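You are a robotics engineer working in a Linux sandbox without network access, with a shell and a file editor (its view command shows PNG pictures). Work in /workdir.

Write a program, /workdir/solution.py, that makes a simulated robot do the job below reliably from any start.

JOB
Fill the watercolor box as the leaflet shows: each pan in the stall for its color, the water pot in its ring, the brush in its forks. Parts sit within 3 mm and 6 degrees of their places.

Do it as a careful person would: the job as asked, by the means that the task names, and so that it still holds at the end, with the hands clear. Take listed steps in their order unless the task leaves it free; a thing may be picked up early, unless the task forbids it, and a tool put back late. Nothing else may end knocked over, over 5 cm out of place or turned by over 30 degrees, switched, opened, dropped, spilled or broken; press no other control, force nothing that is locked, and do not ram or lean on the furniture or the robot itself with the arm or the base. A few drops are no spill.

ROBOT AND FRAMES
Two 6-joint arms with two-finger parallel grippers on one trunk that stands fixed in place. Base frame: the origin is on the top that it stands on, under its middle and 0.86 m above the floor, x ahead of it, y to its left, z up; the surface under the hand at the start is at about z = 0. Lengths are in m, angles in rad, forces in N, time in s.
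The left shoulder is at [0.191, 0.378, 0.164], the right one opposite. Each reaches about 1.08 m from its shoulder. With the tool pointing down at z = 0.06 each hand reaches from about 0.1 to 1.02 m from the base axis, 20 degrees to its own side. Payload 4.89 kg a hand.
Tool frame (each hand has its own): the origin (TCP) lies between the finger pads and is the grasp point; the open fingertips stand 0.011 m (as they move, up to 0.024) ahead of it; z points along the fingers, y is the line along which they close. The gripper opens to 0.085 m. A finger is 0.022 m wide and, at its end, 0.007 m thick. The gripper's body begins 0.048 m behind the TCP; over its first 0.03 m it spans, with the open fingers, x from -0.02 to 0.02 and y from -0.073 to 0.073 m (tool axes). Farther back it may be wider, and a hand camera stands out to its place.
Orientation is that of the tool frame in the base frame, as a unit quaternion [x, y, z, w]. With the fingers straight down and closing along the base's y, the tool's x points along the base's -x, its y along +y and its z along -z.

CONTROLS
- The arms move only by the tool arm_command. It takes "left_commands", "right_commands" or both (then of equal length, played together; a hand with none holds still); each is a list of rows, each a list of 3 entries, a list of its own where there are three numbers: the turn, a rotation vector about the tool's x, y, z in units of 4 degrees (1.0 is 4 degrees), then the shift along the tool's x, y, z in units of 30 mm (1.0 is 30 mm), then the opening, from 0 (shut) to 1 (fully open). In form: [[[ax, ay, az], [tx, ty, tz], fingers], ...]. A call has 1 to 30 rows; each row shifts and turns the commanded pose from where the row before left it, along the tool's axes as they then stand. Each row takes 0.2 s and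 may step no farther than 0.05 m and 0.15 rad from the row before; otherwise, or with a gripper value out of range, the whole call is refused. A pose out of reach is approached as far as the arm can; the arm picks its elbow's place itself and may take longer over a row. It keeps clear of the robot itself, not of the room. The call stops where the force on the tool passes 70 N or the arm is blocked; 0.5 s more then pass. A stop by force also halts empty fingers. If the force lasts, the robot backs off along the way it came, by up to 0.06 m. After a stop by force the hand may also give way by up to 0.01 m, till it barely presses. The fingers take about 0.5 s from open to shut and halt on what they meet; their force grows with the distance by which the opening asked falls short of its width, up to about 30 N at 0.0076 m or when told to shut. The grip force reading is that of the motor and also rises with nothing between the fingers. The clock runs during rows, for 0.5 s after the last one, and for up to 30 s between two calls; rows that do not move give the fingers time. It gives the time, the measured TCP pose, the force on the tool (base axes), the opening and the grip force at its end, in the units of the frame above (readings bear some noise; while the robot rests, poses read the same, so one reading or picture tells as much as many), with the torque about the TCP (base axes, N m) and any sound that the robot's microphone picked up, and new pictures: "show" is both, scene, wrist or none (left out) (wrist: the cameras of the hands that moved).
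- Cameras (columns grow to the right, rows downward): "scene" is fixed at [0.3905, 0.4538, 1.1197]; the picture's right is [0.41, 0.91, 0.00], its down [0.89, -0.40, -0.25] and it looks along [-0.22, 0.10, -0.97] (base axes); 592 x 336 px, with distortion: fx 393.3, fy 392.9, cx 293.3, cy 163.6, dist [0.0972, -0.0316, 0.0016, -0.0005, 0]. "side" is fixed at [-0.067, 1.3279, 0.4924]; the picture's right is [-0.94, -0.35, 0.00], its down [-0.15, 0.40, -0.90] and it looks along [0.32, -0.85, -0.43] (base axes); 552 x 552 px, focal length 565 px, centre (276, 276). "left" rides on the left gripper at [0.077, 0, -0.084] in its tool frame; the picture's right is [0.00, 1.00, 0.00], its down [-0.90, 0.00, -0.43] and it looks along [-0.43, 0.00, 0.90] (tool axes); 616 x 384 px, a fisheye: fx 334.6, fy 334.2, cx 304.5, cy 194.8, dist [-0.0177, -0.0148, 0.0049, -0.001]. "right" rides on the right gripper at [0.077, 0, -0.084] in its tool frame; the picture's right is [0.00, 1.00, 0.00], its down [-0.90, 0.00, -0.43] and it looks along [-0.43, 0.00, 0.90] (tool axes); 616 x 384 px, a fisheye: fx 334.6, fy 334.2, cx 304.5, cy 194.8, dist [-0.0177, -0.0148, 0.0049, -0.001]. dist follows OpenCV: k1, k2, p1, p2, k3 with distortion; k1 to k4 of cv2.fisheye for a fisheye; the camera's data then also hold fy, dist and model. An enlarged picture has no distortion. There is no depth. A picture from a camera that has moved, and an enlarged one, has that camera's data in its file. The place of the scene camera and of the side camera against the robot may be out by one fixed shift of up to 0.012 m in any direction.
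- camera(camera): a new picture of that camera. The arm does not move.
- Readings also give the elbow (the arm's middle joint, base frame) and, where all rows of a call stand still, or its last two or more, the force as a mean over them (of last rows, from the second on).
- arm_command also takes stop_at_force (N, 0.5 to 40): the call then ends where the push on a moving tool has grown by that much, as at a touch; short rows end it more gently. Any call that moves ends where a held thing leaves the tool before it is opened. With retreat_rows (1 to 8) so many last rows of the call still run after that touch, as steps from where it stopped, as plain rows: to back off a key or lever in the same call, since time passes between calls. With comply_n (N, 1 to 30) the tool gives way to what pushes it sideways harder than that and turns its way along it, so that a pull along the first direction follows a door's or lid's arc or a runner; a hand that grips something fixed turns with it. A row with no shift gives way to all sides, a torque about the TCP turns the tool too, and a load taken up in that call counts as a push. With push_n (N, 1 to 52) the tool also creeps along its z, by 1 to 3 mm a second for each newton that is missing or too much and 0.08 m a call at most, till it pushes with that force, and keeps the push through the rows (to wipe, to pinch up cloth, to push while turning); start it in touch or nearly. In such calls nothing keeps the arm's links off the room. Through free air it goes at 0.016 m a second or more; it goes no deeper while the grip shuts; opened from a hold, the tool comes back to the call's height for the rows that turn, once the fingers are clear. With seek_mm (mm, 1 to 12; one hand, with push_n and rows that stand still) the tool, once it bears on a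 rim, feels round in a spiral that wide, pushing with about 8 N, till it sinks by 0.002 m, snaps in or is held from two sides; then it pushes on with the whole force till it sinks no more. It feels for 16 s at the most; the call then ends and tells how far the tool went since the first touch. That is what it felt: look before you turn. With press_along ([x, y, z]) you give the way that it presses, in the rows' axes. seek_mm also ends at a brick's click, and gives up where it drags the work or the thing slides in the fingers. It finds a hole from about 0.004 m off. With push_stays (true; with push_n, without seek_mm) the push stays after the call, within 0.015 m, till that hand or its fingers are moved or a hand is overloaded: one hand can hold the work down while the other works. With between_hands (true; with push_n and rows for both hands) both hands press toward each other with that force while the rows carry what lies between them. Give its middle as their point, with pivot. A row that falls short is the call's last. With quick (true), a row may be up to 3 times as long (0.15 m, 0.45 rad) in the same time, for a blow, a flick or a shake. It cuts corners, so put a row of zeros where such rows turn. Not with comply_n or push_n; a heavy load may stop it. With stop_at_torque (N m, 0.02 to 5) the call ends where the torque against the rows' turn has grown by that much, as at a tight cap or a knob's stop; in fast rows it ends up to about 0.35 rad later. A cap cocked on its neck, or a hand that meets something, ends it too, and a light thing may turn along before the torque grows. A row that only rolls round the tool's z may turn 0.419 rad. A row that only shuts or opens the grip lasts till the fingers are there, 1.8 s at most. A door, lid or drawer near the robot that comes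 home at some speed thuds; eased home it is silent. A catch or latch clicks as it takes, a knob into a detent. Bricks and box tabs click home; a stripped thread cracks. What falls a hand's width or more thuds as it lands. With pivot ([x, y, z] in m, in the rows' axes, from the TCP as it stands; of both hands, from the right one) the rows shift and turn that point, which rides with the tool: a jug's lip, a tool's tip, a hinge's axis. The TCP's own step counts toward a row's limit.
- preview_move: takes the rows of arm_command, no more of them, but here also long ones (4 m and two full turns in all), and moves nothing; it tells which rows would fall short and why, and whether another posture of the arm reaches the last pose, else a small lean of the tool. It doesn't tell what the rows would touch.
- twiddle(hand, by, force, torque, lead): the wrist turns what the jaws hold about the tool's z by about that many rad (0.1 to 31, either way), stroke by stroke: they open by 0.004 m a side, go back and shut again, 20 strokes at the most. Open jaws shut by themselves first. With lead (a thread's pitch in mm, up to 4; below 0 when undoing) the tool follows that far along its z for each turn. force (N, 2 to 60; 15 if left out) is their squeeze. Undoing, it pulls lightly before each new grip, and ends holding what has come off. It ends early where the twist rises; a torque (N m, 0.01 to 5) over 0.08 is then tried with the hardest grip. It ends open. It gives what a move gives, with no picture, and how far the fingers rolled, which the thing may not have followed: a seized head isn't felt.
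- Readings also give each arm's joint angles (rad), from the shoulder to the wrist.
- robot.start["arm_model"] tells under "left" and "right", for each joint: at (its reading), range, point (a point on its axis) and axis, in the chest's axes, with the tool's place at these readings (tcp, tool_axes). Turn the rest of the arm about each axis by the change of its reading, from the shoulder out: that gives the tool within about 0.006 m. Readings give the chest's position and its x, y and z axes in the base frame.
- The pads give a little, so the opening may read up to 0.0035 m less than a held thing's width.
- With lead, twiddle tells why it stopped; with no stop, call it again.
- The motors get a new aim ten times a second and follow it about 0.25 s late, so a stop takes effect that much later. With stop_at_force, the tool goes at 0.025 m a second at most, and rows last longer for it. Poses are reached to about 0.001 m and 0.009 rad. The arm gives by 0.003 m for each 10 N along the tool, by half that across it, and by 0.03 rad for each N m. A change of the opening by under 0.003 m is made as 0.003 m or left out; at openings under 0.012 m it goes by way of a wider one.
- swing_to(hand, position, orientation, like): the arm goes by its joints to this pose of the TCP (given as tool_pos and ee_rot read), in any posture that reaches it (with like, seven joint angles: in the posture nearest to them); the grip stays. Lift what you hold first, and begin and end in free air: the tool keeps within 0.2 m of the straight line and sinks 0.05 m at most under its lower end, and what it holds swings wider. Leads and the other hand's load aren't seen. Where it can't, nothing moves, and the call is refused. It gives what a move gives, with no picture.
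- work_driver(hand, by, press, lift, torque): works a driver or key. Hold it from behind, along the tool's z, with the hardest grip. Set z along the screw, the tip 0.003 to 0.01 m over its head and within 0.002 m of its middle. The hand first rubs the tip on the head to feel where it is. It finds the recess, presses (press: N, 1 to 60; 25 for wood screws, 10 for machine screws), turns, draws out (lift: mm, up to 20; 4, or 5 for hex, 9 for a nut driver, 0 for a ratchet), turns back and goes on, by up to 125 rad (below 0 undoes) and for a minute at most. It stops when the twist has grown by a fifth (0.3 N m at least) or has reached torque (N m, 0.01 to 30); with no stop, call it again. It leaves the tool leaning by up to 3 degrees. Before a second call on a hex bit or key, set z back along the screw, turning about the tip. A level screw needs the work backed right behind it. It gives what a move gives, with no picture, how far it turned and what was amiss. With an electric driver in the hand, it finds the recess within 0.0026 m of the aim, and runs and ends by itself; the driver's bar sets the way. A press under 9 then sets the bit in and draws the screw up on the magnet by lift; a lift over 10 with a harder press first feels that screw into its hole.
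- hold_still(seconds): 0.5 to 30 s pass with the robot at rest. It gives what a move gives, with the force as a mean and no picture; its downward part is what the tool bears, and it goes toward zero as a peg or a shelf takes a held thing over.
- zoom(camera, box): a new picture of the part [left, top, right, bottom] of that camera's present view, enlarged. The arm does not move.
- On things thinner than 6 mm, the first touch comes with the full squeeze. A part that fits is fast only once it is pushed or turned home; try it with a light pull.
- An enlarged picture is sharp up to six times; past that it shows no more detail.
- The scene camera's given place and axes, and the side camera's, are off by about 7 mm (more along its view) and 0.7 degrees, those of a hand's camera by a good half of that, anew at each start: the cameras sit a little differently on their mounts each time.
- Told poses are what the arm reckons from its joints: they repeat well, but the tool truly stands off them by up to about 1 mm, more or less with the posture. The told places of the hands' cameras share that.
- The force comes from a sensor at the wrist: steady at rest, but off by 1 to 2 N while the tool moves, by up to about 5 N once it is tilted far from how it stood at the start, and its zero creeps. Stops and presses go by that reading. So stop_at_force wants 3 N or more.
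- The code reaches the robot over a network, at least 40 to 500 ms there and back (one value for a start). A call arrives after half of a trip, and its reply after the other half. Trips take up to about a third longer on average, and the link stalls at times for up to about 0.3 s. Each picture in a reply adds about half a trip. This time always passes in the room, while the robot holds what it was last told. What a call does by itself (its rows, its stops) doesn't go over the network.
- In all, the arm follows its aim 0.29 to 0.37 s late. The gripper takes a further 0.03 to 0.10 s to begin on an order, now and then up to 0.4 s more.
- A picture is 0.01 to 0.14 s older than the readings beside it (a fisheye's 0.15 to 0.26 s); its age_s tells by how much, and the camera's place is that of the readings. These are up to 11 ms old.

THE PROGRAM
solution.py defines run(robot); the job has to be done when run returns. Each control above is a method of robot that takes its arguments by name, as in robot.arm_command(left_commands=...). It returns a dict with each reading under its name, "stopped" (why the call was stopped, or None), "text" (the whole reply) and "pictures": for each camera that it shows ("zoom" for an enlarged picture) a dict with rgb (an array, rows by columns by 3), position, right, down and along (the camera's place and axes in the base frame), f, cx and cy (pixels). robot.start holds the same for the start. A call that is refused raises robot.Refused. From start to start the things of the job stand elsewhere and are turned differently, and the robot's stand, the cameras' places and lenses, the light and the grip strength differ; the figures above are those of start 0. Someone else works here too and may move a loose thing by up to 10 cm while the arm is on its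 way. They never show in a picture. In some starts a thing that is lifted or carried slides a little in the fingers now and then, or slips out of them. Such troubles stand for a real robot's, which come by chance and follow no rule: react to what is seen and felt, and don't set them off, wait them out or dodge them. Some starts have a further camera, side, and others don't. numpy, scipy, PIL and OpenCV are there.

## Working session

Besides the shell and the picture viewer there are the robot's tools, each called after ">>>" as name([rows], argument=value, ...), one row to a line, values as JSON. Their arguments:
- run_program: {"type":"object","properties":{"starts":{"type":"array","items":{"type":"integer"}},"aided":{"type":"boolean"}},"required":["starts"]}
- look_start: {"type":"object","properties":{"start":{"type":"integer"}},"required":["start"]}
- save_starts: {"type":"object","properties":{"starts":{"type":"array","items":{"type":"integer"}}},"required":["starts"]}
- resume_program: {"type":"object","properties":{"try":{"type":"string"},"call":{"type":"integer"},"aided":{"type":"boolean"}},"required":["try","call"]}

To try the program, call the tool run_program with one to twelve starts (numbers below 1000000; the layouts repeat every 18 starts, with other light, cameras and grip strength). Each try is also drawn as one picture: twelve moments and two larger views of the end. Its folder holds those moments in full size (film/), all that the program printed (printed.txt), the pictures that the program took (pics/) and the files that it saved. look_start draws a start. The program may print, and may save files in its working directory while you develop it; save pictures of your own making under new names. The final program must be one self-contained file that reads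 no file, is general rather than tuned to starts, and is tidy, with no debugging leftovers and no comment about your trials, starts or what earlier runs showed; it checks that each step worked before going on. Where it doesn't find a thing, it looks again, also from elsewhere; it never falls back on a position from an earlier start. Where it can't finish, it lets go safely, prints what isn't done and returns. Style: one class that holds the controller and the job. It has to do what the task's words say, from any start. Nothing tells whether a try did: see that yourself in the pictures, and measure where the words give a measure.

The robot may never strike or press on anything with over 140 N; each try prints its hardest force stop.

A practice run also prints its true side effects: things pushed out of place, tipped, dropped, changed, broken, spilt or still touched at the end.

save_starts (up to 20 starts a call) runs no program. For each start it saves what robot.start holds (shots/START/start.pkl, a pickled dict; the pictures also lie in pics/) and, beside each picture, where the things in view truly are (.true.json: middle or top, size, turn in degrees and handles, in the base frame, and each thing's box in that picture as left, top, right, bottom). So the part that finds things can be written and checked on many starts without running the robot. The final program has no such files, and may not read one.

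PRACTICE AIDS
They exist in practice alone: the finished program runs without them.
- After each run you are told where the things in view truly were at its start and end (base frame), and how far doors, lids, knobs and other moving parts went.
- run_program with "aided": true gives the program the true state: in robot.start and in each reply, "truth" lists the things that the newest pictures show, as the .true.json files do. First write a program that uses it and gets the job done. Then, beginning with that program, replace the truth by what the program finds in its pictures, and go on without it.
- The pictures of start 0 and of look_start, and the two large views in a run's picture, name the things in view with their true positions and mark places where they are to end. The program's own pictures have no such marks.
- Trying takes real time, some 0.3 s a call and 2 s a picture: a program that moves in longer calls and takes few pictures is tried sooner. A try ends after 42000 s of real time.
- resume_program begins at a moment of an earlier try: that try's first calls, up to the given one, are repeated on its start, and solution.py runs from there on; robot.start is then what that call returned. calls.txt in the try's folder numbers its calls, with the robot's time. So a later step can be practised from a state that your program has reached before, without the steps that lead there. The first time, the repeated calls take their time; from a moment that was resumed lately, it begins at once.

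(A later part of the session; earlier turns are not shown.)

>>> run_program(starts=[100,101,102,103,105,106,109,110,111,112,113,115])

```text
start 100: the program ran to its end; ended at 658 s after 285 calls; force stops 0; side effects: none; picture: runs/015_start100/film.png
truly, at the start (base frame, m): paint pan middle [0.398, 0.341, 0.016], turned -139.0 degrees; paint pan middle [0.383, 0.707, 0.016], turned 5.0 degrees; paint pan middle [0.195, 0.378, 0.016], turned -44.0 degrees; paint pan middle [0.303, 0.672, 0.016], turned -25.0 degrees; paint pan middle [0.269, 0.78, 0.016], turned -149.0 degrees; paint pan middle [0.259, 0.269, 0.016], turned 175.0 degrees; paint pan middle [0.191, 0.757, 0.016], turned -39.0 degrees; paint pan middle [0.163, 0.212, 0.016], turned -35.0 degrees; paint pan middle [0.337, 0.794, 0.016], turned 95.0 degrees; paint pan middle [0.317, 0.283, 0.016], turned -33.0 degrees; water pot middle [0.394, 0.807, 0.025], turned -84.0 degrees; pocket brush middle [0.356, 0.308, 0.013], turned -90.0 degrees; ink bottle middle [0.767, 0.063, 0.321], turned -89.0 degrees; ink bottle middle [0.78, -0.007, 0.321], turned -59.0 degrees; ink bottle middle [0.762, 0.113, 0.321], turned -71.0 degrees; ink bottle middle [0.776, -0.065, 0.321], turned -103.0 degrees
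truly, at the end (base frame, m): paint pan middle [0.261, 0.604, 0.02], turned 90.0 degrees; paint pan middle [0.262, 0.576, 0.02], turned 90.0 degrees; paint pan middle [0.262, 0.549, 0.02], turned 90.0 degrees; paint pan middle [0.262, 0.52, 0.02], turned -90.0 degrees; paint pan middle [0.261, 0.492, 0.02], turned 90.0 degrees; paint pan middle [0.199, 0.604, 0.02], turned -90.0 degrees; paint pan middle [0.2, 0.576, 0.02], turned -90.0 degrees; paint pan middle [0.2, 0.548, 0.02], turned 90.0 degrees; paint pan middle [0.2, 0.52, 0.02], turned -90.0 degrees; paint pan middle [0.2, 0.492, 0.02], turned -90.0 degrees; water pot middle [0.254, 0.445, 0.029], turned 163.0 degrees; pocket brush middle [0.231, 0.531, 0.028], turned -90.0 degrees; watercolor box middle [0.28, 0.52, 0.02], turned -90.0 degrees; watercolor parts board middle [0.28, 0.52, 0.006], turned -90.0 degrees; painting bench top left drawer middle [0.277, 0.68, -0.13], slid to 0.0 (shut 0.0, open 0.601); airbrush colour cup middle [0.38, 0.91, 0.016], turned 90.0 degrees
truly, parts that move: brush spinner crank turns from 0 (shut) to 360 (open) degrees: 0 at the start, 0 to 0 on the way, 0 at the end; ultrasonic run key slides from 0 (shut) to 4 (open) mm: -0 at the start, -0 to -0 on the way, -0 at the end; painting bench top left drawer slides from 0 (shut) to 601 (open) mm: 0 at the start, 0 to 0 on the way, 0 at the end; painting bench top right drawer slides from 0 (shut) to 601 (open) mm: 0 at the start, 0 to 0 on the way, 0 at the end; painting bench bottom right drawer slides from 0 (shut) to 601 (open) mm: 0 at the start, 0 to 0 on the way, 0 at the end
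The box is filled.
END [] 1596s real, 126s cpu

start 101: the program ran to its end; ended at 688 s after 295 calls; force stops 0; side effects: none; picture: runs/015_start101/film.png
truly, at the start (base frame, m): paint pan middle [0.41, 0.311, 0.013], turned -130.0 degrees; paint pan middle [0.18, 0.677, 0.016], turned -89.0 degrees; paint pan middle [0.259, 0.222, 0.016], turned 24.0 degrees; paint pan middle [0.269, 0.767, 0.016], turned -133.0 degrees; paint pan middle [0.186, 0.787, 0.016], turned 76.0 degrees; paint pan middle [0.3, 0.288, 0.016], turned 111.0 degrees; paint pan middle [0.334, 0.796, 0.016], turned 73.0 degrees; paint pan middle [0.154, 0.222, 0.014], turned 27.0 degrees; paint pan middle [0.313, 0.677, 0.016], turned -32.0 degrees; paint pan middle [0.26, 0.37, 0.016], turned 131.0 degrees; water pot middle [0.388, 0.705, 0.025], turned 25.0 degrees; pocket brush middle [0.356, 0.308, 0.013], turned -90.0 degrees; airbrush colour cup middle [0.38, 0.91, 0.016], turned 90.0 degrees; airbrush colour cup middle [0.38, 0.97, 0.016], turned 90.0 degrees; ultrasonic run key middle [0.471, 0.858, 0.03], slid to -0.0 (shut 0.0, open 0.004); yellow t-shirt middle [0.242, 0.97, 0.032], its own corners (two of the hem, then the upper outer ends) [[0.186, 0.932, 0.001], [0.226, 0.953, 0.001], [0.322, 0.922, 0.005], [0.203, 1.061, 0.001]], the middle of its top edge [0.318, 1.017, 0.009], 23% lying open
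truly, at the end (base frame, m): paint pan middle [0.262, 0.603, 0.02], turned 90.0 degrees; paint pan middle [0.262, 0.575, 0.02], turned -90.0 degrees; paint pan middle [0.262, 0.547, 0.02], turned 90.0 degrees; paint pan middle [0.262, 0.519, 0.02], turned -90.0 degrees; paint pan middle [0.262, 0.491, 0.02], turned -90.0 degrees; paint pan middle [0.199, 0.603, 0.02], turned -90.0 degrees; paint pan middle [0.2, 0.575, 0.02], turned -90.0 degrees; paint pan middle [0.2, 0.547, 0.02], turned -90.0 degrees; paint pan middle [0.2, 0.519, 0.02], turned -90.0 degrees; paint pan middle [0.2, 0.491, 0.02], turned 89.0 degrees; water pot middle [0.255, 0.444, 0.029], turned -86.0 degrees; pocket brush middle [0.231, 0.532, 0.028], turned -90.0 degrees; watercolor box middle [0.28, 0.519, 0.02], turned -90.0 degrees; watercolor parts board middle [0.28, 0.52, 0.006], turned -90.0 degrees; painting bench top left drawer middle [0.277, 0.68, -0.13], slid to 0.0 (shut 0.0, open 0.601); airbrush colour cup middle [0.38, 0.91, 0.016], turned 90.0 degrees
truly, parts that move: ultrasonic run key slides from 0 (shut) to 4 (open) mm: -0 at the start, -0 to -0 on the way, -0 at the end; brush spinner crank turns from 0 (shut) to 360 (open) degrees: 0 at the start, 0 to 0 on the way, 0 at the end; painting bench top left drawer slides from 0 (shut) to 601 (open) mm: 0 at the start, 0 to 0 on the way, 0 at the end; painting bench bottom left drawer slides from 0 (shut) to 601 (open) mm: 0 at the start, 0 to 0 on the way, 0 at the end; painting bench bottom right drawer slides from 0 (shut) to 601 (open) mm: 0 at the start, 0 to 0 on the way, 0 at the end
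The box is filled.
END [] 1737s real, 120s cpu

start 102: the program ran to its end; ended at 604 s after 285 calls; force stops 0; side effects: none; picture: runs/015_start102/film.png
truly, at the start (base frame, m): paint pan middle [0.3, 0.277, 0.016], turned 166.0 degrees; paint pan middle [0.247, 0.676, 0.016], turned -180.0 degrees; paint pan middle [0.398, 0.3, 0.016], turned -143.0 degrees; paint pan middle [0.352, 0.665, 0.016], turned 42.0 degrees; paint pan middle [0.332, 0.837, 0.014], turned 170.0 degrees; paint pan middle [0.237, 0.2, 0.013], turned 131.0 degrees; paint pan middle [0.346, 0.758, 0.016], turned -39.0 degrees; paint pan middle [0.171, 0.292, 0.016], turned -179.0 degrees; paint pan middle [0.232, 0.815, 0.016], turned 74.0 degrees; paint pan middle [0.317, 0.331, 0.016], turned -172.0 degrees; water pot middle [0.195, 0.674, 0.025], turned -10.0 degrees; pocket brush middle [0.356, 0.308, 0.013], turned -90.0 degrees; airbrush colour cup middle [0.38, 0.91, 0.016], turned 90.0 degrees; airbrush colour cup middle [0.38, 0.97, 0.016], turned 90.0 degrees; yellow t-shirt middle [0.242, 0.97, 0.032], its own corners (two of the hem, then the upper outer ends) [[0.186, 0.932, 0.001], [0.226, 0.953, 0.001], [0.322, 0.922, 0.005], [0.203, 1.061, 0.001]], the middle of its top edge [0.318, 1.017, 0.009], 23% lying open; ultrasonic run key middle [0.471, 0.858, 0.03], slid to -0.0 (shut 0.0, open 0.004)
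truly, at the end (base frame, m): paint pan middle [0.262, 0.604, 0.02], turned -90.0 degrees; paint pan middle [0.262, 0.576, 0.02], turned 90.0 degrees; paint pan middle [0.262, 0.548, 0.02], turned 90.0 degrees; paint pan middle [0.262, 0.52, 0.02], turned 90.0 degrees; paint pan middle [0.262, 0.492, 0.02], turned -90.0 degrees; paint pan middle [0.2, 0.604, 0.02], turned 90.0 degrees; paint pan middle [0.2, 0.576, 0.02], turned -90.0 degrees; paint pan middle [0.2, 0.548, 0.02], turned -90.0 degrees; paint pan middle [0.2, 0.519, 0.02], turned -90.0 degrees; paint pan middle [0.2, 0.492, 0.02], turned -90.0 degrees; water pot middle [0.255, 0.445, 0.029], turned -67.0 degrees; pocket brush middle [0.231, 0.531, 0.028], turned -90.0 degrees; watercolor box middle [0.28, 0.52, 0.02], turned -90.0 degrees; watercolor parts board middle [0.28, 0.52, 0.006], turned -90.0 degrees; painting bench top left drawer middle [0.277, 0.68, -0.13], slid to 0.0 (shut 0.0, open 0.601); watercolor leaflet middle [0.555, 0.584, 0.133], turned -87.0 degrees
truly, parts that move: ultrasonic run key slides from 0 (shut) to 4 (open) mm: -0 at the start, -0 to -0 on the way, -0 at the end; brush spinner crank turns from 0 (shut) to 360 (open) degrees: 0 at the start, 0 to 0 on the way, 0 at the end; painting bench top left drawer slides from 0 (shut) to 601 (open) mm: 0 at the start, 0 to 0 on the way, 0 at the end; painting bench top right drawer slides from 0 (shut) to 601 (open) mm: 0 at the start, 0 to 0 on the way, 0 at the end; painting bench bottom left drawer slides from 0 (shut) to 601 (open) mm: 0 at the start, 0 to 0 on the way, 0 at the end
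The box is filled.
END [] 1520s real, 120s cpu

start 103: the program ran to its end; ended at 761 s after 331 calls; force stops 0; side effects: none; picture: runs/015_start103/film.png
truly, at the start (base frame, m): paint pan middle [0.408, 0.328, 0.014], turned -144.0 degrees; paint pan middle [0.267, 0.726, 0.016], turned -68.0 degrees; paint pan middle [0.292, 0.227, 0.016], turned 151.0 degrees; paint pan middle [0.381, 0.811, 0.016], turned -131.0 degrees; paint pan middle [0.156, 0.844, 0.012], turned -49.0 degrees; paint pan middle [0.166, 0.331, 0.016], turned 49.0 degrees; paint pan middle [0.384, 0.752, 0.016], turned -12.0 degrees; paint pan middle [0.157, 0.199, 0.013], turned -17.0 degrees; paint pan middle [0.171, 0.767, 0.016], turned -161.0 degrees; paint pan middle [0.221, 0.323, 0.016], turned -140.0 degrees; water pot middle [0.271, 0.784, 0.025], turned -126.0 degrees; pocket brush middle [0.356, 0.308, 0.013], turned -90.0 degrees; airbrush colour cup middle [0.38, 0.91, 0.016], turned 90.0 degrees; airbrush colour cup middle [0.38, 0.97, 0.016], turned 90.0 degrees; yellow t-shirt middle [0.242, 0.97, 0.032], its own corners (two of the hem, then the upper outer ends) [[0.186, 0.932, 0.001], [0.226, 0.953, 0.001], [0.322, 0.922, 0.005], [0.203, 1.061, 0.001]], the middle of its top edge [0.318, 1.017, 0.009], 23% lying open; ultrasonic run key middle [0.471, 0.858, 0.03], slid to -0.0 (shut 0.0, open 0.004)
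truly, at the end (base frame, m): paint pan middle [0.262, 0.604, 0.02], turned 90.0 degrees; paint pan middle [0.262, 0.575, 0.02], turned -90.0 degrees; paint pan middle [0.262, 0.548, 0.02], turned -90.0 degrees; paint pan middle [0.262, 0.52, 0.02], turned 90.0 degrees; paint pan middle [0.262, 0.491, 0.02], turned 90.0 degrees; paint pan middle [0.2, 0.603, 0.02], turned -90.0 degrees; paint pan middle [0.2, 0.575, 0.02], turned -90.0 degrees; paint pan middle [0.2, 0.547, 0.02], turned -90.0 degrees; paint pan middle [0.2, 0.519, 0.02], turned -90.0 degrees; paint pan middle [0.2, 0.491, 0.02], turned -90.0 degrees; water pot middle [0.255, 0.444, 0.029], turned 162.0 degrees; pocket brush middle [0.232, 0.531, 0.028], turned -89.0 degrees; watercolor box middle [0.28, 0.52, 0.02], turned -90.0 degrees; watercolor parts board middle [0.28, 0.52, 0.006], turned -90.0 degrees; painting bench top left drawer middle [0.277, 0.68, -0.13], slid to 0.0 (shut 0.0, open 0.601); airbrush colour cup middle [0.38, 0.91, 0.016], turned 90.0 degrees
truly, parts that move: ultrasonic run key slides from 0 (shut) to 4 (open) mm: -0 at the start, -0 to -0 on the way, -0 at the end; brush spinner crank turns from 0 (shut) to 360 (open) degrees: 0 at the start, 0 to 0 on the way, 0 at the end; painting bench top left drawer slides from 0 (shut) to 601 (open) mm: 0 at the start, 0 to 0 on the way, 0 at the end; painting bench bottom left drawer slides from 0 (shut) to 601 (open) mm: 0 at the start, 0 to 0 on the way, 0 at the end; painting bench top right drawer slides from 0 (shut) to 601 (open) mm: 0 at the start, 0 to 0 on the way, 0 at the end; painting bench bottom right drawer slides from 0 (shut) to 601 (open) mm: 0 at the start, 0 to 0 on the way, 0 at the end
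green pan: it isn't held as it should be
The box is filled.
END [] 1882s real, 111s cpu

start 105: the program ran to its end; ended at 747 s after 378 calls; force stops 0; side effects: none; picture: runs/015_start105/film.png
truly, at the start (base frame, m): paint pan middle [0.325, 0.216, 0.016], turned 104.0 degrees; paint pan middle [0.294, 0.771, 0.016], turned -151.0 degrees; paint pan middle [0.234, 0.225, 0.016], turned -89.0 degrees; paint pan middle [0.3, 0.85, 0.012], turned 90.0 degrees; paint pan middle [0.413, 0.704, 0.012], turned 90.0 degrees; paint pan middle [0.152, 0.219, 0.014], turned -43.0 degrees; paint pan middle [0.24, 0.82, 0.016], turned 72.0 degrees; paint pan middle [0.244, 0.358, 0.016], turned 152.0 degrees; paint pan middle [0.373, 0.796, 0.016], turned -144.0 degrees; paint pan middle [0.408, 0.309, 0.014], turned -151.0 degrees; water pot middle [0.353, 0.701, 0.025], turned -115.0 degrees; pocket brush middle [0.356, 0.308, 0.013], turned -90.0 degrees; watercolor leaflet middle [0.571, 0.563, 0.133], turned -89.0 degrees; glass mulling slab middle [0.52, -0.05, 0.005], turned -90.0 degrees; glass muller middle [0.33, -0.05, 0.05], turned 90.0 degrees; watercolor box middle [0.28, 0.52, 0.02], turned -90.0 degrees
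truly, at the end (base frame, m): paint pan middle [0.262, 0.603, 0.02], turned 90.0 degrees; paint pan middle [0.261, 0.575, 0.02], turned 90.0 degrees; paint pan middle [0.262, 0.547, 0.02], turned 90.0 degrees; paint pan middle [0.262, 0.519, 0.02], turned 90.0 degrees; paint pan middle [0.262, 0.491, 0.02], turned -89.0 degrees; paint pan middle [0.2, 0.603, 0.02], turned 90.0 degrees; paint pan middle [0.2, 0.575, 0.02], turned -90.0 degrees; paint pan middle [0.2, 0.547, 0.02], turned -90.0 degrees; paint pan middle [0.2, 0.519, 0.02], turned 90.0 degrees; paint pan middle [0.2, 0.491, 0.02], turned -90.0 degrees; water pot middle [0.254, 0.444, 0.029], turned 166.0 degrees; pocket brush middle [0.23, 0.532, 0.028], turned -90.0 degrees; watercolor box middle [0.28, 0.519, 0.02], turned -90.0 degrees; watercolor parts board middle [0.28, 0.52, 0.006], turned -90.0 degrees; airbrush colour cup middle [0.38, 0.91, 0.016], turned 90.0 degrees; yellow t-shirt middle [0.241, 0.97, 0.03], its own corners (two of the hem, then the upper outer ends) [[0.186, 0.932, 0.001], [0.226, 0.953, 0.002], [0.322, 0.922, 0.005], [0.203, 1.061, 0.001]], the middle of its top edge [0.318, 1.017, 0.009], 23% lying open
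truly, parts that move: brush spinner crank turns from 0 (shut) to 360 (open) degrees: 0 at the start, 0 to 0 on the way, 0 at the end; ultrasonic run key slides from 0 (shut) to 4 (open) mm: -0 at the start, -0 to -0 on the way, -0 at the end
purple pan: it isn't where it was
orange pan: it isn't held as it should be
orange pan: it isn't held as it should be
The box is filled.
END [] 2015s real, 139s cpu

start 106: the program ran to its end; ended at 691 s after 319 calls; force stops 0; side effects: none; picture: runs/015_start106/film.png
truly, at the start (base frame, m): paint pan middle [0.303, 0.235, 0.016], turned 79.0 degrees; paint pan middle [0.349, 0.789, 0.016], turned -115.0 degrees; paint pan middle [0.15, 0.312, 0.013], turned 149.0 degrees; paint pan middle [0.412, 0.657, 0.013], turned 77.0 degrees; paint pan middle [0.257, 0.67, 0.016], turned 147.0 degrees; paint pan middle [0.412, 0.247, 0.013], turned -80.0 degrees; paint pan middle [0.146, 0.835, 0.012], turned -61.0 degrees; paint pan middle [0.285, 0.376, 0.016], turned 111.0 degrees; paint pan middle [0.276, 0.803, 0.016], turned 99.0 degrees; paint pan middle [0.252, 0.194, 0.012], turned 8.0 degrees; water pot middle [0.337, 0.711, 0.025], turned 106.0 degrees; pocket brush middle [0.356, 0.308, 0.013], turned -90.0 degrees; airbrush colour cup middle [0.38, 0.91, 0.016], turned 90.0 degrees; airbrush colour cup middle [0.38, 0.97, 0.016], turned 90.0 degrees; ultrasonic run key middle [0.471, 0.858, 0.03], slid to -0.0 (shut 0.0, open 0.004); yellow t-shirt middle [0.242, 0.97, 0.032], its own corners (two of the hem, then the upper outer ends) [[0.186, 0.932, 0.001], [0.226, 0.953, 0.001], [0.322, 0.922, 0.005], [0.203, 1.061, 0.001]], the middle of its top edge [0.318, 1.017, 0.009],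 23% lying open
truly, at the end (base frame, m): paint pan middle [0.261, 0.604, 0.02], turned 90.0 degrees; paint pan middle [0.261, 0.576, 0.02], turned -90.0 degrees; paint pan middle [0.261, 0.548, 0.02], turned -90.0 degrees; paint pan middle [0.262, 0.52, 0.02], turned -90.0 degrees; paint pan middle [0.261, 0.492, 0.02], turned 90.0 degrees; paint pan middle [0.2, 0.604, 0.02], turned 90.0 degrees; paint pan middle [0.199, 0.576, 0.02], turned 89.0 degrees; paint pan middle [0.2, 0.547, 0.02], turned -90.0 degrees; paint pan middle [0.2, 0.52, 0.02], turned -91.0 degrees; paint pan middle [0.199, 0.492, 0.02], turned -90.0 degrees; water pot middle [0.254, 0.445, 0.029], turned 65.0 degrees; pocket brush middle [0.23, 0.533, 0.028], turned -90.0 degrees; watercolor box middle [0.279, 0.52, 0.02], turned -90.0 degrees; watercolor parts board middle [0.28, 0.52, 0.006], turned -90.0 degrees; painting bench top left drawer middle [0.277, 0.68, -0.13], slid to 0.0 (shut 0.0, open 0.601); airbrush colour cup middle [0.38, 0.91, 0.016], turned 90.0 degrees
truly, parts that move: ultrasonic run key slides from 0 (shut) to 4 (open) mm: -0 at the start, -0 to -0 on the way, -0 at the end; brush spinner crank turns from 0 (shut) to 360 (open) degrees: 0 at the start, 0 to 0 on the way, 0 at the end; painting bench top left drawer slides from 0 (shut) to 601 (open) mm: 0 at the start, 0 to 0 on the way, 0 at the end; painting bench top right drawer slides from 0 (shut) to 601 (open) mm: 0 at the start, 0 to 0 on the way, 0 at the end; painting bench bottom left drawer slides from 0 (shut) to 601 (open) mm: 0 at the start, 0 to 0 on the way, 0 at the end
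The box is filled.
END [] 1700s real, 117s cpu

start 109: the program ran to its end; ended at 543 s after 283 calls; force stops 0; side effects: none; picture: runs/015_start109/film.png
truly, at the start (base frame, m): paint pan middle [0.214, 0.228, 0.016], turned 162.0 degrees; paint pan middle [0.351, 0.66, 0.016], turned -14.0 degrees; paint pan middle [0.159, 0.197, 0.013], turned 2.0 degrees; paint pan middle [0.336, 0.735, 0.016], turned -139.0 degrees; paint pan middle [0.21, 0.765, 0.016], turned 97.0 degrees; paint pan middle [0.15, 0.303, 0.013], turned -65.0 degrees; paint pan middle [0.405, 0.82, 0.015], turned -149.0 degrees; paint pan middle [0.219, 0.276, 0.016], turned -104.0 degrees; paint pan middle [0.278, 0.844, 0.013], turned 40.0 degrees; paint pan middle [0.205, 0.368, 0.016], turned -85.0 degrees; water pot middle [0.19, 0.829, 0.025], turned 98.0 degrees; pocket brush middle [0.356, 0.308, 0.013], turned -90.0 degrees; ink bottle middle [0.762, 0.113, 0.321], turned -71.0 degrees; ink bottle middle [0.767, 0.063, 0.321], turned -89.0 degrees; yellow t-shirt middle [0.242, 0.97, 0.032], its own corners (two of the hem, then the upper outer ends) [[0.186, 0.932, 0.001], [0.226, 0.953, 0.001], [0.322, 0.922, 0.005], [0.203, 1.061, 0.001]], the middle of its top edge [0.318, 1.017, 0.009], 23% lying open; ink bottle middle [0.78, -0.007, 0.321], turned -59.0 degrees
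truly, at the end (base frame, m): paint pan middle [0.262, 0.603, 0.02], turned -90.0 degrees; paint pan middle [0.262, 0.576, 0.02], turned -90.0 degrees; paint pan middle [0.261, 0.548, 0.02], turned 90.0 degrees; paint pan middle [0.262, 0.52, 0.02], turned -90.0 degrees; paint pan middle [0.262, 0.491, 0.02], turned -91.0 degrees; paint pan middle [0.2, 0.604, 0.02], turned 91.0 degrees; paint pan middle [0.2, 0.575, 0.02], turned 90.0 degrees; paint pan middle [0.2, 0.548, 0.02], turned 90.0 degrees; paint pan middle [0.2, 0.52, 0.02], turned -89.0 degrees; paint pan middle [0.2, 0.491, 0.02], turned -90.0 degrees; water pot middle [0.254, 0.444, 0.029], turned 51.0 degrees; pocket brush middle [0.231, 0.532, 0.028], turned -90.0 degrees; watercolor box middle [0.28, 0.52, 0.02], turned -90.0 degrees; watercolor parts board middle [0.28, 0.52, 0.006], turned -90.0 degrees; airbrush colour cup middle [0.38, 0.91, 0.016], turned 90.0 degrees; yellow t-shirt middle [0.242, 0.97, 0.032], its own corners (two of the hem, then the upper outer ends) [[0.186, 0.932, 0.001], [0.226, 0.953, 0.001], [0.322, 0.922, 0.005], [0.203, 1.061, 0.001]], the middle of its top edge [0.318, 1.017, 0.009], 23% lying open
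truly, parts that move: brush spinner crank turns from 0 (shut) to 360 (open) degrees: 0 at the start, 0 to 0 on the way, 0 at the end; ultrasonic run key slides from 0 (shut) to 4 (open) mm: -0 at the start, -0 to -0 on the way, -0 at the end
The box is filled.
END [] 1331s real, 89s cpu

start 110: the program ran to its end; ended at 1013 s after 494 calls; force stops 0; side effects: none; picture: runs/015_start110/film.png
truly, at the start (base frame, m): paint pan middle [0.225, 0.313, 0.016], turned -25.0 degrees; paint pan middle [0.41, 0.721, 0.013], turned -36.0 degrees; paint pan middle [0.15, 0.217, 0.013], turned 111.0 degrees; paint pan middle [0.175, 0.814, 0.016], turned -180.0 degrees; paint pan middle [0.33, 0.669, 0.016], turned -126.0 degrees; paint pan middle [0.406, 0.371, 0.014], turned 56.0 degrees; paint pan middle [0.385, 0.798, 0.016], turned 148.0 degrees; paint pan middle [0.229, 0.197, 0.013], turned 37.0 degrees; paint pan middle [0.346, 0.733, 0.016], turned -127.0 degrees; paint pan middle [0.164, 0.315, 0.016], turned -80.0 degrees; water pot middle [0.315, 0.822, 0.025], turned 26.0 degrees; pocket brush middle [0.356, 0.308, 0.013], turned -90.0 degrees; glass mulling slab middle [0.52, -0.05, 0.005], turned -90.0 degrees; glass muller middle [0.33, -0.05, 0.05], turned 90.0 degrees; ink bottle middle [0.767, 0.063, 0.321], turned -89.0 degrees; ink bottle middle [0.762, 0.113, 0.321], turned -71.0 degrees
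truly, at the end (base frame, m): paint pan middle [0.262, 0.604, 0.02], turned 90.0 degrees; paint pan middle [0.262, 0.576, 0.02], turned 89.0 degrees; paint pan middle [0.262, 0.547, 0.02], turned -90.0 degrees; paint pan middle [0.262, 0.52, 0.02], turned -90.0 degrees; paint pan middle [0.262, 0.492, 0.02], turned -90.0 degrees; paint pan middle [0.2, 0.604, 0.02], turned -90.0 degrees; paint pan middle [0.2, 0.576, 0.02], turned 90.0 degrees; paint pan middle [0.2, 0.548, 0.02], turned 90.0 degrees; paint pan middle [0.2, 0.52, 0.02], turned 90.0 degrees; paint pan middle [0.164, 0.315, 0.016], turned -80.0 degrees; water pot middle [0.255, 0.445, 0.029], turned -34.0 degrees; pocket brush middle [0.231, 0.532, 0.028], turned -90.0 degrees; watercolor box middle [0.28, 0.52, 0.02], turned -90.0 degrees; watercolor parts board middle [0.28, 0.52, 0.006], turned -90.0 degrees; watercolor leaflet middle [0.552, 0.565, 0.133], turned -94.0 degrees; ultrasonic run key middle [0.471, 0.858, 0.03], slid to -0.0 (shut 0.0, open 0.004)
truly, parts that move: brush spinner crank turns from 0 (shut) to 360 (open) degrees: 0 at the start, 0 to 0 on the way, 0 at the end; ultrasonic run key slides from 0 (shut) to 4 (open) mm: -0 at the start, -0 to -0 on the way, -0 at the end
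black pan: there is no way to take it
black pan: there is no way to take it
black pan: there is no way to take it
black pan: there is no way to take it
black pan: there is no way to take it
black pan: there is no way to take it
black pan: there is no way to take it
black pan: there is no way to take it
black pan: there is no way to take it
black pan: there is no way to take it
black pan: there is no way to take it
black pan: there is no way to take it
black pan: there is no way to take it
black pan: there is no way to take it
black pan: there is no way to take it
black pan: there is no way to take it
black pan: there is no way to take it
black pan: there is no way to take it
black pan: there is no way to take it
black pan: there is no way to take it
black pan: there is no way to take it
black pan: there is no way to take it
black pan: there is no way to take it
black pan: there is no way to take it
Not in place: black pan.
END ['black pan'] 2429s real, 252s cpu

start 111: the program ran to its end; ended at 730 s after 319 calls; force stops 0; side effects: none; picture: runs/015_start111/film.png
truly, at the start (base frame, m): paint pan middle [0.412, 0.238, 0.013], turned -140.0 degrees; paint pan middle [0.24, 0.847, 0.012], turned 63.0 degrees; paint pan middle [0.336, 0.203, 0.014], turned -163.0 degrees; paint pan middle [0.334, 0.73, 0.016], turned -12.0 degrees; paint pan middle [0.413, 0.715, 0.008], turned -178.0 degrees; paint pan middle [0.146, 0.22, 0.013], turned 65.0 degrees; paint pan middle [0.415, 0.84, 0.008], turned 58.0 degrees; paint pan middle [0.309, 0.272, 0.016], turned -94.0 degrees; paint pan middle [0.301, 0.668, 0.016], turned -96.0 degrees; paint pan middle [0.228, 0.202, 0.014], turned -40.0 degrees; water pot middle [0.212, 0.672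, 0.025], turned -118.0 degrees; pocket brush middle [0.356, 0.308, 0.013], turned -90.0 degrees; yellow t-shirt middle [0.242, 0.97, 0.032], its own corners (two of the hem, then the upper outer ends) [[0.186, 0.932, 0.001], [0.226, 0.953, 0.001], [0.322, 0.922, 0.005], [0.203, 1.061, 0.001]], the middle of its top edge [0.318, 1.017, 0.009], 23% lying open; rinsing jar middle [0.49, 0.23, 0.05], turned 90.0 degrees; ink bottle middle [0.762, 0.113, 0.321], turned -71.0 degrees; airbrush colour cup middle [0.38, 0.91, 0.016], turned 90.0 degrees
truly, at the end (base frame, m): paint pan middle [0.26, 0.603, 0.02], turned 90.0 degrees; paint pan middle [0.261, 0.575, 0.02], turned -90.0 degrees; paint pan middle [0.26, 0.548, 0.02], turned -90.0 degrees; paint pan middle [0.26, 0.52, 0.02], turned -90.0 degrees; paint pan middle [0.26, 0.491, 0.02], turned 90.0 degrees; paint pan middle [0.198, 0.603, 0.02], turned -90.0 degrees; paint pan middle [0.198, 0.575, 0.02], turned 90.0 degrees; paint pan middle [0.198, 0.547, 0.02], turned 90.0 degrees; paint pan middle [0.198, 0.519, 0.02], turned -90.0 degrees; paint pan middle [0.199, 0.492, 0.02], turned -90.0 degrees; water pot middle [0.253, 0.445, 0.029], turned 169.0 degrees; pocket brush middle [0.229, 0.532, 0.028], turned -90.0 degrees; watercolor box middle [0.279, 0.52, 0.02], turned -90.0 degrees; watercolor parts board middle [0.279, 0.52, 0.006], turned -90.0 degrees; painting bench top left drawer middle [0.277, 0.68, -0.13], slid to 0.0 (shut 0.0, open 0.601); airbrush colour cup middle [0.38, 0.91, 0.016], turned 90.0 degrees
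truly, parts that move: brush spinner crank turns from 0 (shut) to 360 (open) degrees: 0 at the start, 0 to 0 on the way, 0 at the end; ultrasonic run key slides from 0 (shut) to 4 (open) mm: -0 at the start, -0 to -0 on the way, -0 at the end; painting bench top left drawer slides from 0 (shut) to 601 (open) mm: 0 at the start, 0 to 0 on the way, 0 at the end; painting bench top right drawer slides from 0 (shut) to 601 (open) mm: 0 at the start, 0 to 0 on the way, 0 at the end; painting bench bottom left drawer slides from 0 (shut) to 601 (open) mm: 0 at the start, 0 to 0 on the way, 0 at the end; painting bench bottom right drawer slides from 0 (shut) to 601 (open) mm: 0 at the start, 0 to 0 on the way, 0 at the end
teal pan: it isn't where it was
The box is filled.
END [] 1658s real, 73s cpu

start 112: the program ran to its end; ended at 780 s after 365 calls; force stops 0; side effects: none; picture: runs/015_start112/film.png
truly, at the start (base frame, m): paint pan middle [0.291, 0.288, 0.016], turned 31.0 degrees; paint pan middle [0.163, 0.769, 0.016], turned -89.0 degrees; paint pan middle [0.238, 0.216, 0.016], turned -77.0 degrees; paint pan middle [0.343, 0.672, 0.016], turned -173.0 degrees; paint pan middle [0.145, 0.838, 0.008], turned -16.0 degrees; paint pan middle [0.15, 0.286, 0.012], turned -180.0 degrees; paint pan middle [0.264, 0.824, 0.016], turned -134.0 degrees; paint pan middle [0.166, 0.233, 0.016], turned -135.0 degrees; paint pan middle [0.365, 0.821, 0.016], turned 120.0 degrees; paint pan middle [0.294, 0.689, 0.016], turned -71.0 degrees; water pot middle [0.183, 0.697, 0.025], turned 127.0 degrees; pocket brush middle [0.356, 0.308, 0.013], turned -90.0 degrees; airbrush colour cup middle [0.38, 0.91, 0.016], turned 90.0 degrees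; airbrush colour cup middle [0.38, 0.97, 0.016], turned 90.0 degrees; yellow t-shirt middle [0.242, 0.97, 0.032], its own corners (two of the hem, then the upper outer ends) [[0.186, 0.932, 0.001], [0.226, 0.953, 0.001], [0.322, 0.922, 0.005], [0.203, 1.061, 0.001]], the middle of its top edge [0.318, 1.017, 0.009], 23% lying open; ultrasonic run key middle [0.471, 0.858, 0.03], slid to -0.0 (shut 0.0, open 0.004)
truly, at the end (base frame, m): paint pan middle [0.261, 0.603, 0.02], turned 90.0 degrees; paint pan middle [0.261, 0.575, 0.02], turned -90.0 degrees; paint pan middle [0.261, 0.547, 0.02], turned 90.0 degrees; paint pan middle [0.261, 0.519, 0.02], turned -90.0 degrees; paint pan middle [0.261, 0.491, 0.02], turned -90.0 degrees; paint pan middle [0.199, 0.603, 0.02], turned -90.0 degrees; paint pan middle [0.2, 0.575, 0.02], turned 90.0 degrees; paint pan middle [0.2, 0.547, 0.02], turned 90.0 degrees; paint pan middle [0.2, 0.52, 0.02], turned 90.0 degrees; paint pan middle [0.2, 0.491, 0.02], turned -90.0 degrees; water pot middle [0.254, 0.444, 0.029], turned 75.0 degrees; pocket brush middle [0.231, 0.53, 0.028], turned -90.0 degrees; watercolor box middle [0.279, 0.519, 0.02], turned -90.0 degrees; watercolor parts board middle [0.28, 0.52, 0.006], turned -90.0 degrees; watercolor leaflet middle [0.549, 0.552, 0.133], turned -97.0 degrees; airbrush colour cup middle [0.38, 0.91, 0.016], turned 90.0 degrees
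truly, parts that move: ultrasonic run key slides from 0 (shut) to 4 (open) mm: -0 at the start, -0 to -0 on the way, -0 at the end; brush spinner crank turns from 0 (shut) to 360 (open) degrees: 0 at the start, 0 to 0 on the way, 0 at the end
black pan: it isn't held as it should be
blue pan: it isn't held as it should be
The box is filled.
END [] 1936s real, 112s cpu

start 113: the program ran to its end; ended at 650 s after 333 calls; force stops 0; side effects: none; picture: runs/015_start113/film.png
truly, at the start (base frame, m): paint pan middle [0.317, 0.256, 0.016], turned 30.0 degrees; paint pan middle [0.213, 0.799, 0.016], turned 50.0 degrees; paint pan middle [0.404, 0.25, 0.015], turned -74.0 degrees; paint pan middle [0.413, 0.779, 0.012], turned 1.0 degrees; paint pan middle [0.205, 0.672, 0.016], turned -88.0 degrees; paint pan middle [0.163, 0.217, 0.016], turned -70.0 degrees; paint pan middle [0.344, 0.747, 0.016], turned 98.0 degrees; paint pan middle [0.414, 0.347, 0.013], turned 59.0 degrees; paint pan middle [0.257, 0.687, 0.016], turned 70.0 degrees; paint pan middle [0.241, 0.381, 0.016], turned -73.0 degrees; water pot middle [0.311, 0.807, 0.025], turned -54.0 degrees; pocket brush middle [0.356, 0.308, 0.013], turned -90.0 degrees; airbrush colour cup middle [0.38, 0.91, 0.016], turned 90.0 degrees; airbrush colour cup middle [0.38, 0.97, 0.016], turned 90.0 degrees; yellow t-shirt middle [0.242, 0.97, 0.032], its own corners (two of the hem, then the upper outer ends) [[0.186, 0.932, 0.001], [0.226, 0.953, 0.001], [0.322, 0.922, 0.005], [0.203, 1.061, 0.001]], the middle of its top edge [0.318, 1.017, 0.009], 23% lying open; ultrasonic run key middle [0.471, 0.858, 0.03], slid to -0.0 (shut 0.0, open 0.004)
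truly, at the end (base frame, m): paint pan middle [0.262, 0.605, 0.02], turned 90.0 degrees; paint pan middle [0.262, 0.576, 0.02], turned 90.0 degrees; paint pan middle [0.262, 0.548, 0.02], turned 90.0 degrees; paint pan middle [0.262, 0.52, 0.02], turned -90.0 degrees; paint pan middle [0.262, 0.492, 0.02], turned 91.0 degrees; paint pan middle [0.2, 0.604, 0.02], turned 90.0 degrees; paint pan middle [0.2, 0.576, 0.02], turned 90.0 degrees; paint pan middle [0.2, 0.549, 0.02], turned -90.0 degrees; paint pan middle [0.2, 0.52, 0.02], turned -90.0 degrees; paint pan middle [0.2, 0.492, 0.02], turned -90.0 degrees; water pot middle [0.255, 0.445, 0.029], turned -105.0 degrees; pocket brush middle [0.231, 0.532, 0.028], turned -90.0 degrees; watercolor box middle [0.28, 0.52, 0.02], turned -90.0 degrees; watercolor parts board middle [0.28, 0.52, 0.006], turned -90.0 degrees; painting bench top left drawer middle [0.277, 0.68, -0.13], slid to 0.0 (shut 0.0, open 0.601); airbrush colour cup middle [0.38, 0.91, 0.016], turned 90.0 degrees
truly, parts that move: ultrasonic run key slides from 0 (shut) to 4 (open) mm: -0 at the start, -0 to -0 on the way, -0 at the end; brush spinner crank turns from 0 (shut) to 360 (open) degrees: 0 at the start, 0 to 0 on the way, 0 at the end; painting bench top left drawer slides from 0 (shut) to 601 (open) mm: 0 at the start, 0 to 0 on the way, 0 at the end; painting bench bottom left drawer slides from 0 (shut) to 601 (open) mm: 0 at the start, 0 to 0 on the way, 0 at the end; painting bench top right drawer slides from 0 (shut) to 601 (open) mm: 0 at the start, 0 to 0 on the way, 0 at the end; painting bench bottom right drawer slides from 0 (shut) to 601 (open) mm: 0 at the start, 0 to 0 on the way, 0 at the end
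brown pan: it isn't where it was
The box is filled.
END [] 1605s real, 124s cpu

start 115: the program ran to its end; ended at 681 s after 316 calls; force stops 0; side effects: none; picture: runs/015_start115/film.png
truly, at the start (base frame, m): paint pan middle [0.244, 0.374, 0.016], turned 172.0 degrees; paint pan middle [0.41, 0.758, 0.013], turned 60.0 degrees; paint pan middle [0.295, 0.204, 0.014], turned -50.0 degrees; paint pan middle [0.246, 0.761, 0.016], turned 153.0 degrees; paint pan middle [0.243, 0.825, 0.016], turned -173.0 degrees; paint pan middle [0.273, 0.284, 0.016], turned -116.0 degrees; paint pan middle [0.393, 0.672, 0.016], turned -106.0 degrees; paint pan middle [0.221, 0.197, 0.013], turned -122.0 degrees; paint pan middle [0.307, 0.789, 0.016], turned -160.0 degrees; paint pan middle [0.182, 0.339, 0.016], turned 154.0 degrees; water pot middle [0.306, 0.676, 0.025], turned 123.0 degrees; pocket brush middle [0.356, 0.308, 0.013], turned -90.0 degrees; yellow t-shirt middle [0.242, 0.97, 0.032], its own corners (two of the hem, then the upper outer ends) [[0.186, 0.932, 0.001], [0.226, 0.953, 0.001], [0.322, 0.922, 0.005], [0.203, 1.061, 0.001]], the middle of its top edge [0.318, 1.017, 0.009], 23% lying open; airbrush colour cup middle [0.38, 0.91, 0.016], turned 90.0 degrees; airbrush colour cup middle [0.38, 0.97, 0.016], turned 90.0 degrees; separated paint bottle middle [0.38, 1.08, 0.048], turned 90.0 degrees
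truly, at the end (base frame, m): paint pan middle [0.262, 0.602, 0.023], turned -90.0 degrees; paint pan middle [0.262, 0.575, 0.02], turned -90.0 degrees; paint pan middle [0.262, 0.547, 0.02], turned -90.0 degrees; paint pan middle [0.261, 0.52, 0.02], turned -90.0 degrees; paint pan middle [0.261, 0.492, 0.02], turned 90.0 degrees; paint pan middle [0.2, 0.604, 0.02], turned -90.0 degrees; paint pan middle [0.2, 0.575, 0.02], turned 90.0 degrees; paint pan middle [0.2, 0.547, 0.02], turned -90.0 degrees; paint pan middle [0.2, 0.52, 0.02], turned 90.0 degrees; paint pan middle [0.2, 0.492, 0.02], turned 90.0 degrees; water pot middle [0.254, 0.445, 0.029], turned 61.0 degrees; pocket brush middle [0.231, 0.533, 0.028], turned -89.0 degrees; watercolor box middle [0.28, 0.52, 0.02], turned -90.0 degrees; watercolor parts board middle [0.28, 0.52, 0.006], turned -90.0 degrees; painting bench top left drawer middle [0.277, 0.68, -0.13], slid to 0.0 (shut 0.0, open 0.601); airbrush colour cup middle [0.38, 0.91, 0.016], turned 90.0 degrees
truly, parts that move: brush spinner crank turns from 0 (shut) to 360 (open) degrees: 0 at the start, 0 to 0 on the way, 0 at the end; ultrasonic run key slides from 0 (shut) to 4 (open) mm: -0 at the start, -0 to -0 on the way, -0 at the end; painting bench top left drawer slides from 0 (shut) to 601 (open) mm: 0 at the start, 0 to 0 on the way, 0 at the end; painting bench top right drawer slides from 0 (shut) to 601 (open) mm: 0 at the start, 0 to 0 on the way, 0 at the end
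The box is filled.
END [] 1624s real, 86s cpu
```

```bash
cd /workdir; cd runs; grep -A14 "PLAN yellow pan direct" 015_start115/dev.txt | cut -c1-170; grep -h "review" 015_start115/dev.txt | cut -c1-120;  echo; grep -B7 -A9 "MISHAP it isn't held" 015_start103/dev.txt | cut -c1-170
```

```text
[114 268s] PLAN yellow pan direct 36 6.0 [0.58 0.24 0.4  0.  ] [-8. 15.] [90. 15.]
[116 274s]   fit pick [116] 0.78 [244.5 373.1  16.4] [ 0.8  0.2  0.2 -0.2 -0.4  0. ]
[118 279s]   move pick [ 0.2  0.8  0.3 -0.2  0.  -0.2] F [1.1, -0.1, 0.4] open 0.0481  
[119 282s]   grip 28.0 -> 35.9 27.9 [0.9, -0.2, 0.8]
[122 288s]   fit measure_hold [122] 0.75 [261.9 602.3  57.4] [-0.3 -1.1  0.3 -0.   0.1 -0.1]
[122 288s]   fit measure_hold [122] 0.86 [261.8 604.3  54.9] [-0.3  0.8 -2.2 13.1 -0.1 -0.2]
[123 288s]   box [123] 0.92 [-0.1 -0.5  0.3  0.   0.  -0. ]
[124 295s]   move place [ 0.7 -0.3  0.3  0.3 -0.3  0.2] F [0.1, 0.8, 0.0] open 0.0359  
[125 297s]   move place [ 0.4 -0.7  0.4  0.   0.1  0.2] F [0.1, 0.5, 0.3] open 0.0359  
[126 299s]   grip 39.3 -> 38.9 0.1 [0.3, 0.3, 0.5]
[131 306s]   fit <genexpr> [129, 131] 0.85 [262.2 601.5  23. ] [  0.   -0.4   0.4 -12.2   0.3  -0.6]
[131 306s]   fit <genexpr> [129, 131] 0.85 [262.2 601.5  23. ] [  0.   -0.4   0.4 -12.2   0.3  -0.6]
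[131 306s]   fit <genexpr> [129, 131] 0.85 [262.2 601.5  22.9] [  0.5  -1.1   2.6 -12.1   0.5  -0.4]
[131 306s]   fit <genexpr> [129, 131] 0.97 [262.2 602.1  21.8] [ 0.5 -0.5  1.4 -5.6  0.3 -0.3]
[131 306s]   fit level [129, 131] 0.77 [262.2 602.5  20.6] [0.1 0.4 0.2 0.  0.  0.2]
[316 680s]   fit review [314, 316] 0.98 [261.8 491.3  20. ] [ 0.3 -0.3 -0.   0.6 -0.   0.1]
[316 680s]   fit review [314, 316] 0.97 [262.  575.1  20.4] [-0.2 -0.2  0.2  0.6 -0.  -0.3]
[316 680s]   fit review [314, 316] 0.80 [261.6 519.   20.3] [ 0.3 -0.6  0.1 -0.6 -0.1  0. ]
[316 680s]   fit review [314, 316] 0.96 [262.  547.   20.7] [ 0.3  0.5  0.5  0.2 -0.   0.1]
[316 680s]   fit review [314, 316] 0.63 [262.1 602.7  20.9] [-0.1  0.2  0.4 -0.1 -0.1 -0. ]
[316 680s]   fit review [314, 316] 0.88 [200.4 491.   19.9] [-0.  -0.3 -0.1  1.4 -0.4  0. ]
[316 680s]   fit review [314, 316] 0.98 [199.9 575.   20.1] [-0.2  0.5 -0.2 -0.  -0.1  0. ]
[316 680s]   fit review [314, 316] 0.99 [199.6 519.   20.1] [ 0.  -0.3 -0.2  0.2  0.  -0. ]
[316 680s]   fit review [314, 316] 0.98 [200.3 546.7  20.2] [-0.2  0.   0.2 -0.1 -0.1  0.4]
[316 680s]   fit review [314, 316] 0.95 [199.6 603.6  20.3] [-0.2  0.2  0.2 -0.4 -0.2 -0.2]
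[316 680s]   fit review [314, 316] 0.82 [254.8 443.8  29.9] [ 0.4 -0.2  0.2  0.6  0.1 -0. ]
[316 680s]   fit review [314, 316] 0.85 [231.1 533.4  28.5] [0.2 0.1 0.3 0.4 0.  0.1]

[217 519s]   fit <genexpr> [215, 217] 0.92 [282.  278.6  16.4] [-0.5 -0.3 -0.6 -0.4 -0.3 -0. ]
[217 519s]   fit level [215, 217] 0.92 [281.9 278.6  16.4] [-0.  0.  0. -0. -0. -0.]
[217 519s] PLAN green pan direct 36 6.0 [0.34 0.37 0.75 0.  ] [ 0. 35.] [90. 35.]
[219 524s]   fit pick [219] 1.00 [282.5 278.4  16.4] [ 0.5 -0.2  0.1  0.   0.1 -0.1]
[221 530s]   move pick [-0.9  0.3 -0.1  0.3  0.3 -0.3] F [0.3, -0.8, -2.2] open 0.0479  
[222 531s]   grip 28.0 -> 36.0 28.5 [0.6, -0.4, -2.1]
[224 535s]   MOVE-SHORT go [  99.6 -212.2   -4.5   -0.6   -0.5  -73.9] F [0.6, -0.8, -1.0] open 0.0266 stopped in row 3 (left hand): the held thing left the tool; the com
[224 535s] MISHAP it isn't held as it should be
[225 536s]   grip 28.0 -> 26.6 0.1 [0.7, -1.1, -1.1]
[230 544s]   fit <genexpr> [228, 230] 0.02 [295.6 336.7  52.7] [-0.5 -0.3  0.4 -1.2  0.6  2. ]
[230 544s]   fit <genexpr> [228, 230] 0.02 [295.6 336.7  52.7] [-0.5 -0.3  0.4 -1.2  0.6  2. ]
[230 544s]   detect green pan [228, 230] 0.94 [281. 288.  16.] up 1.00
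[230 544s]   fit level [228, 230] 0.93 [281.1 288.   16.3] [-0.1  0.  -0.1  0.  -0.  -0. ]
[230 544s] PLAN green pan direct 36 6.0 [0.34 0.35 0.7  0.  ] [-8. 35.] [90. 35.]
[232 549s]   fit pick [232] 1.00 [281.5 288.1  16.4] [ 0.5  0.1  0.1 -0.   0.  -0. ]
[234 554s]   move pick [-0.3  0.3  0.5 -0.4  0.3 -0.1] F [0.6, -0.9, -2.1] open 0.0479  
[235 556s]   grip 28.0 -> 36.0 28.5 [0.0, -0.3, 1.9]
```

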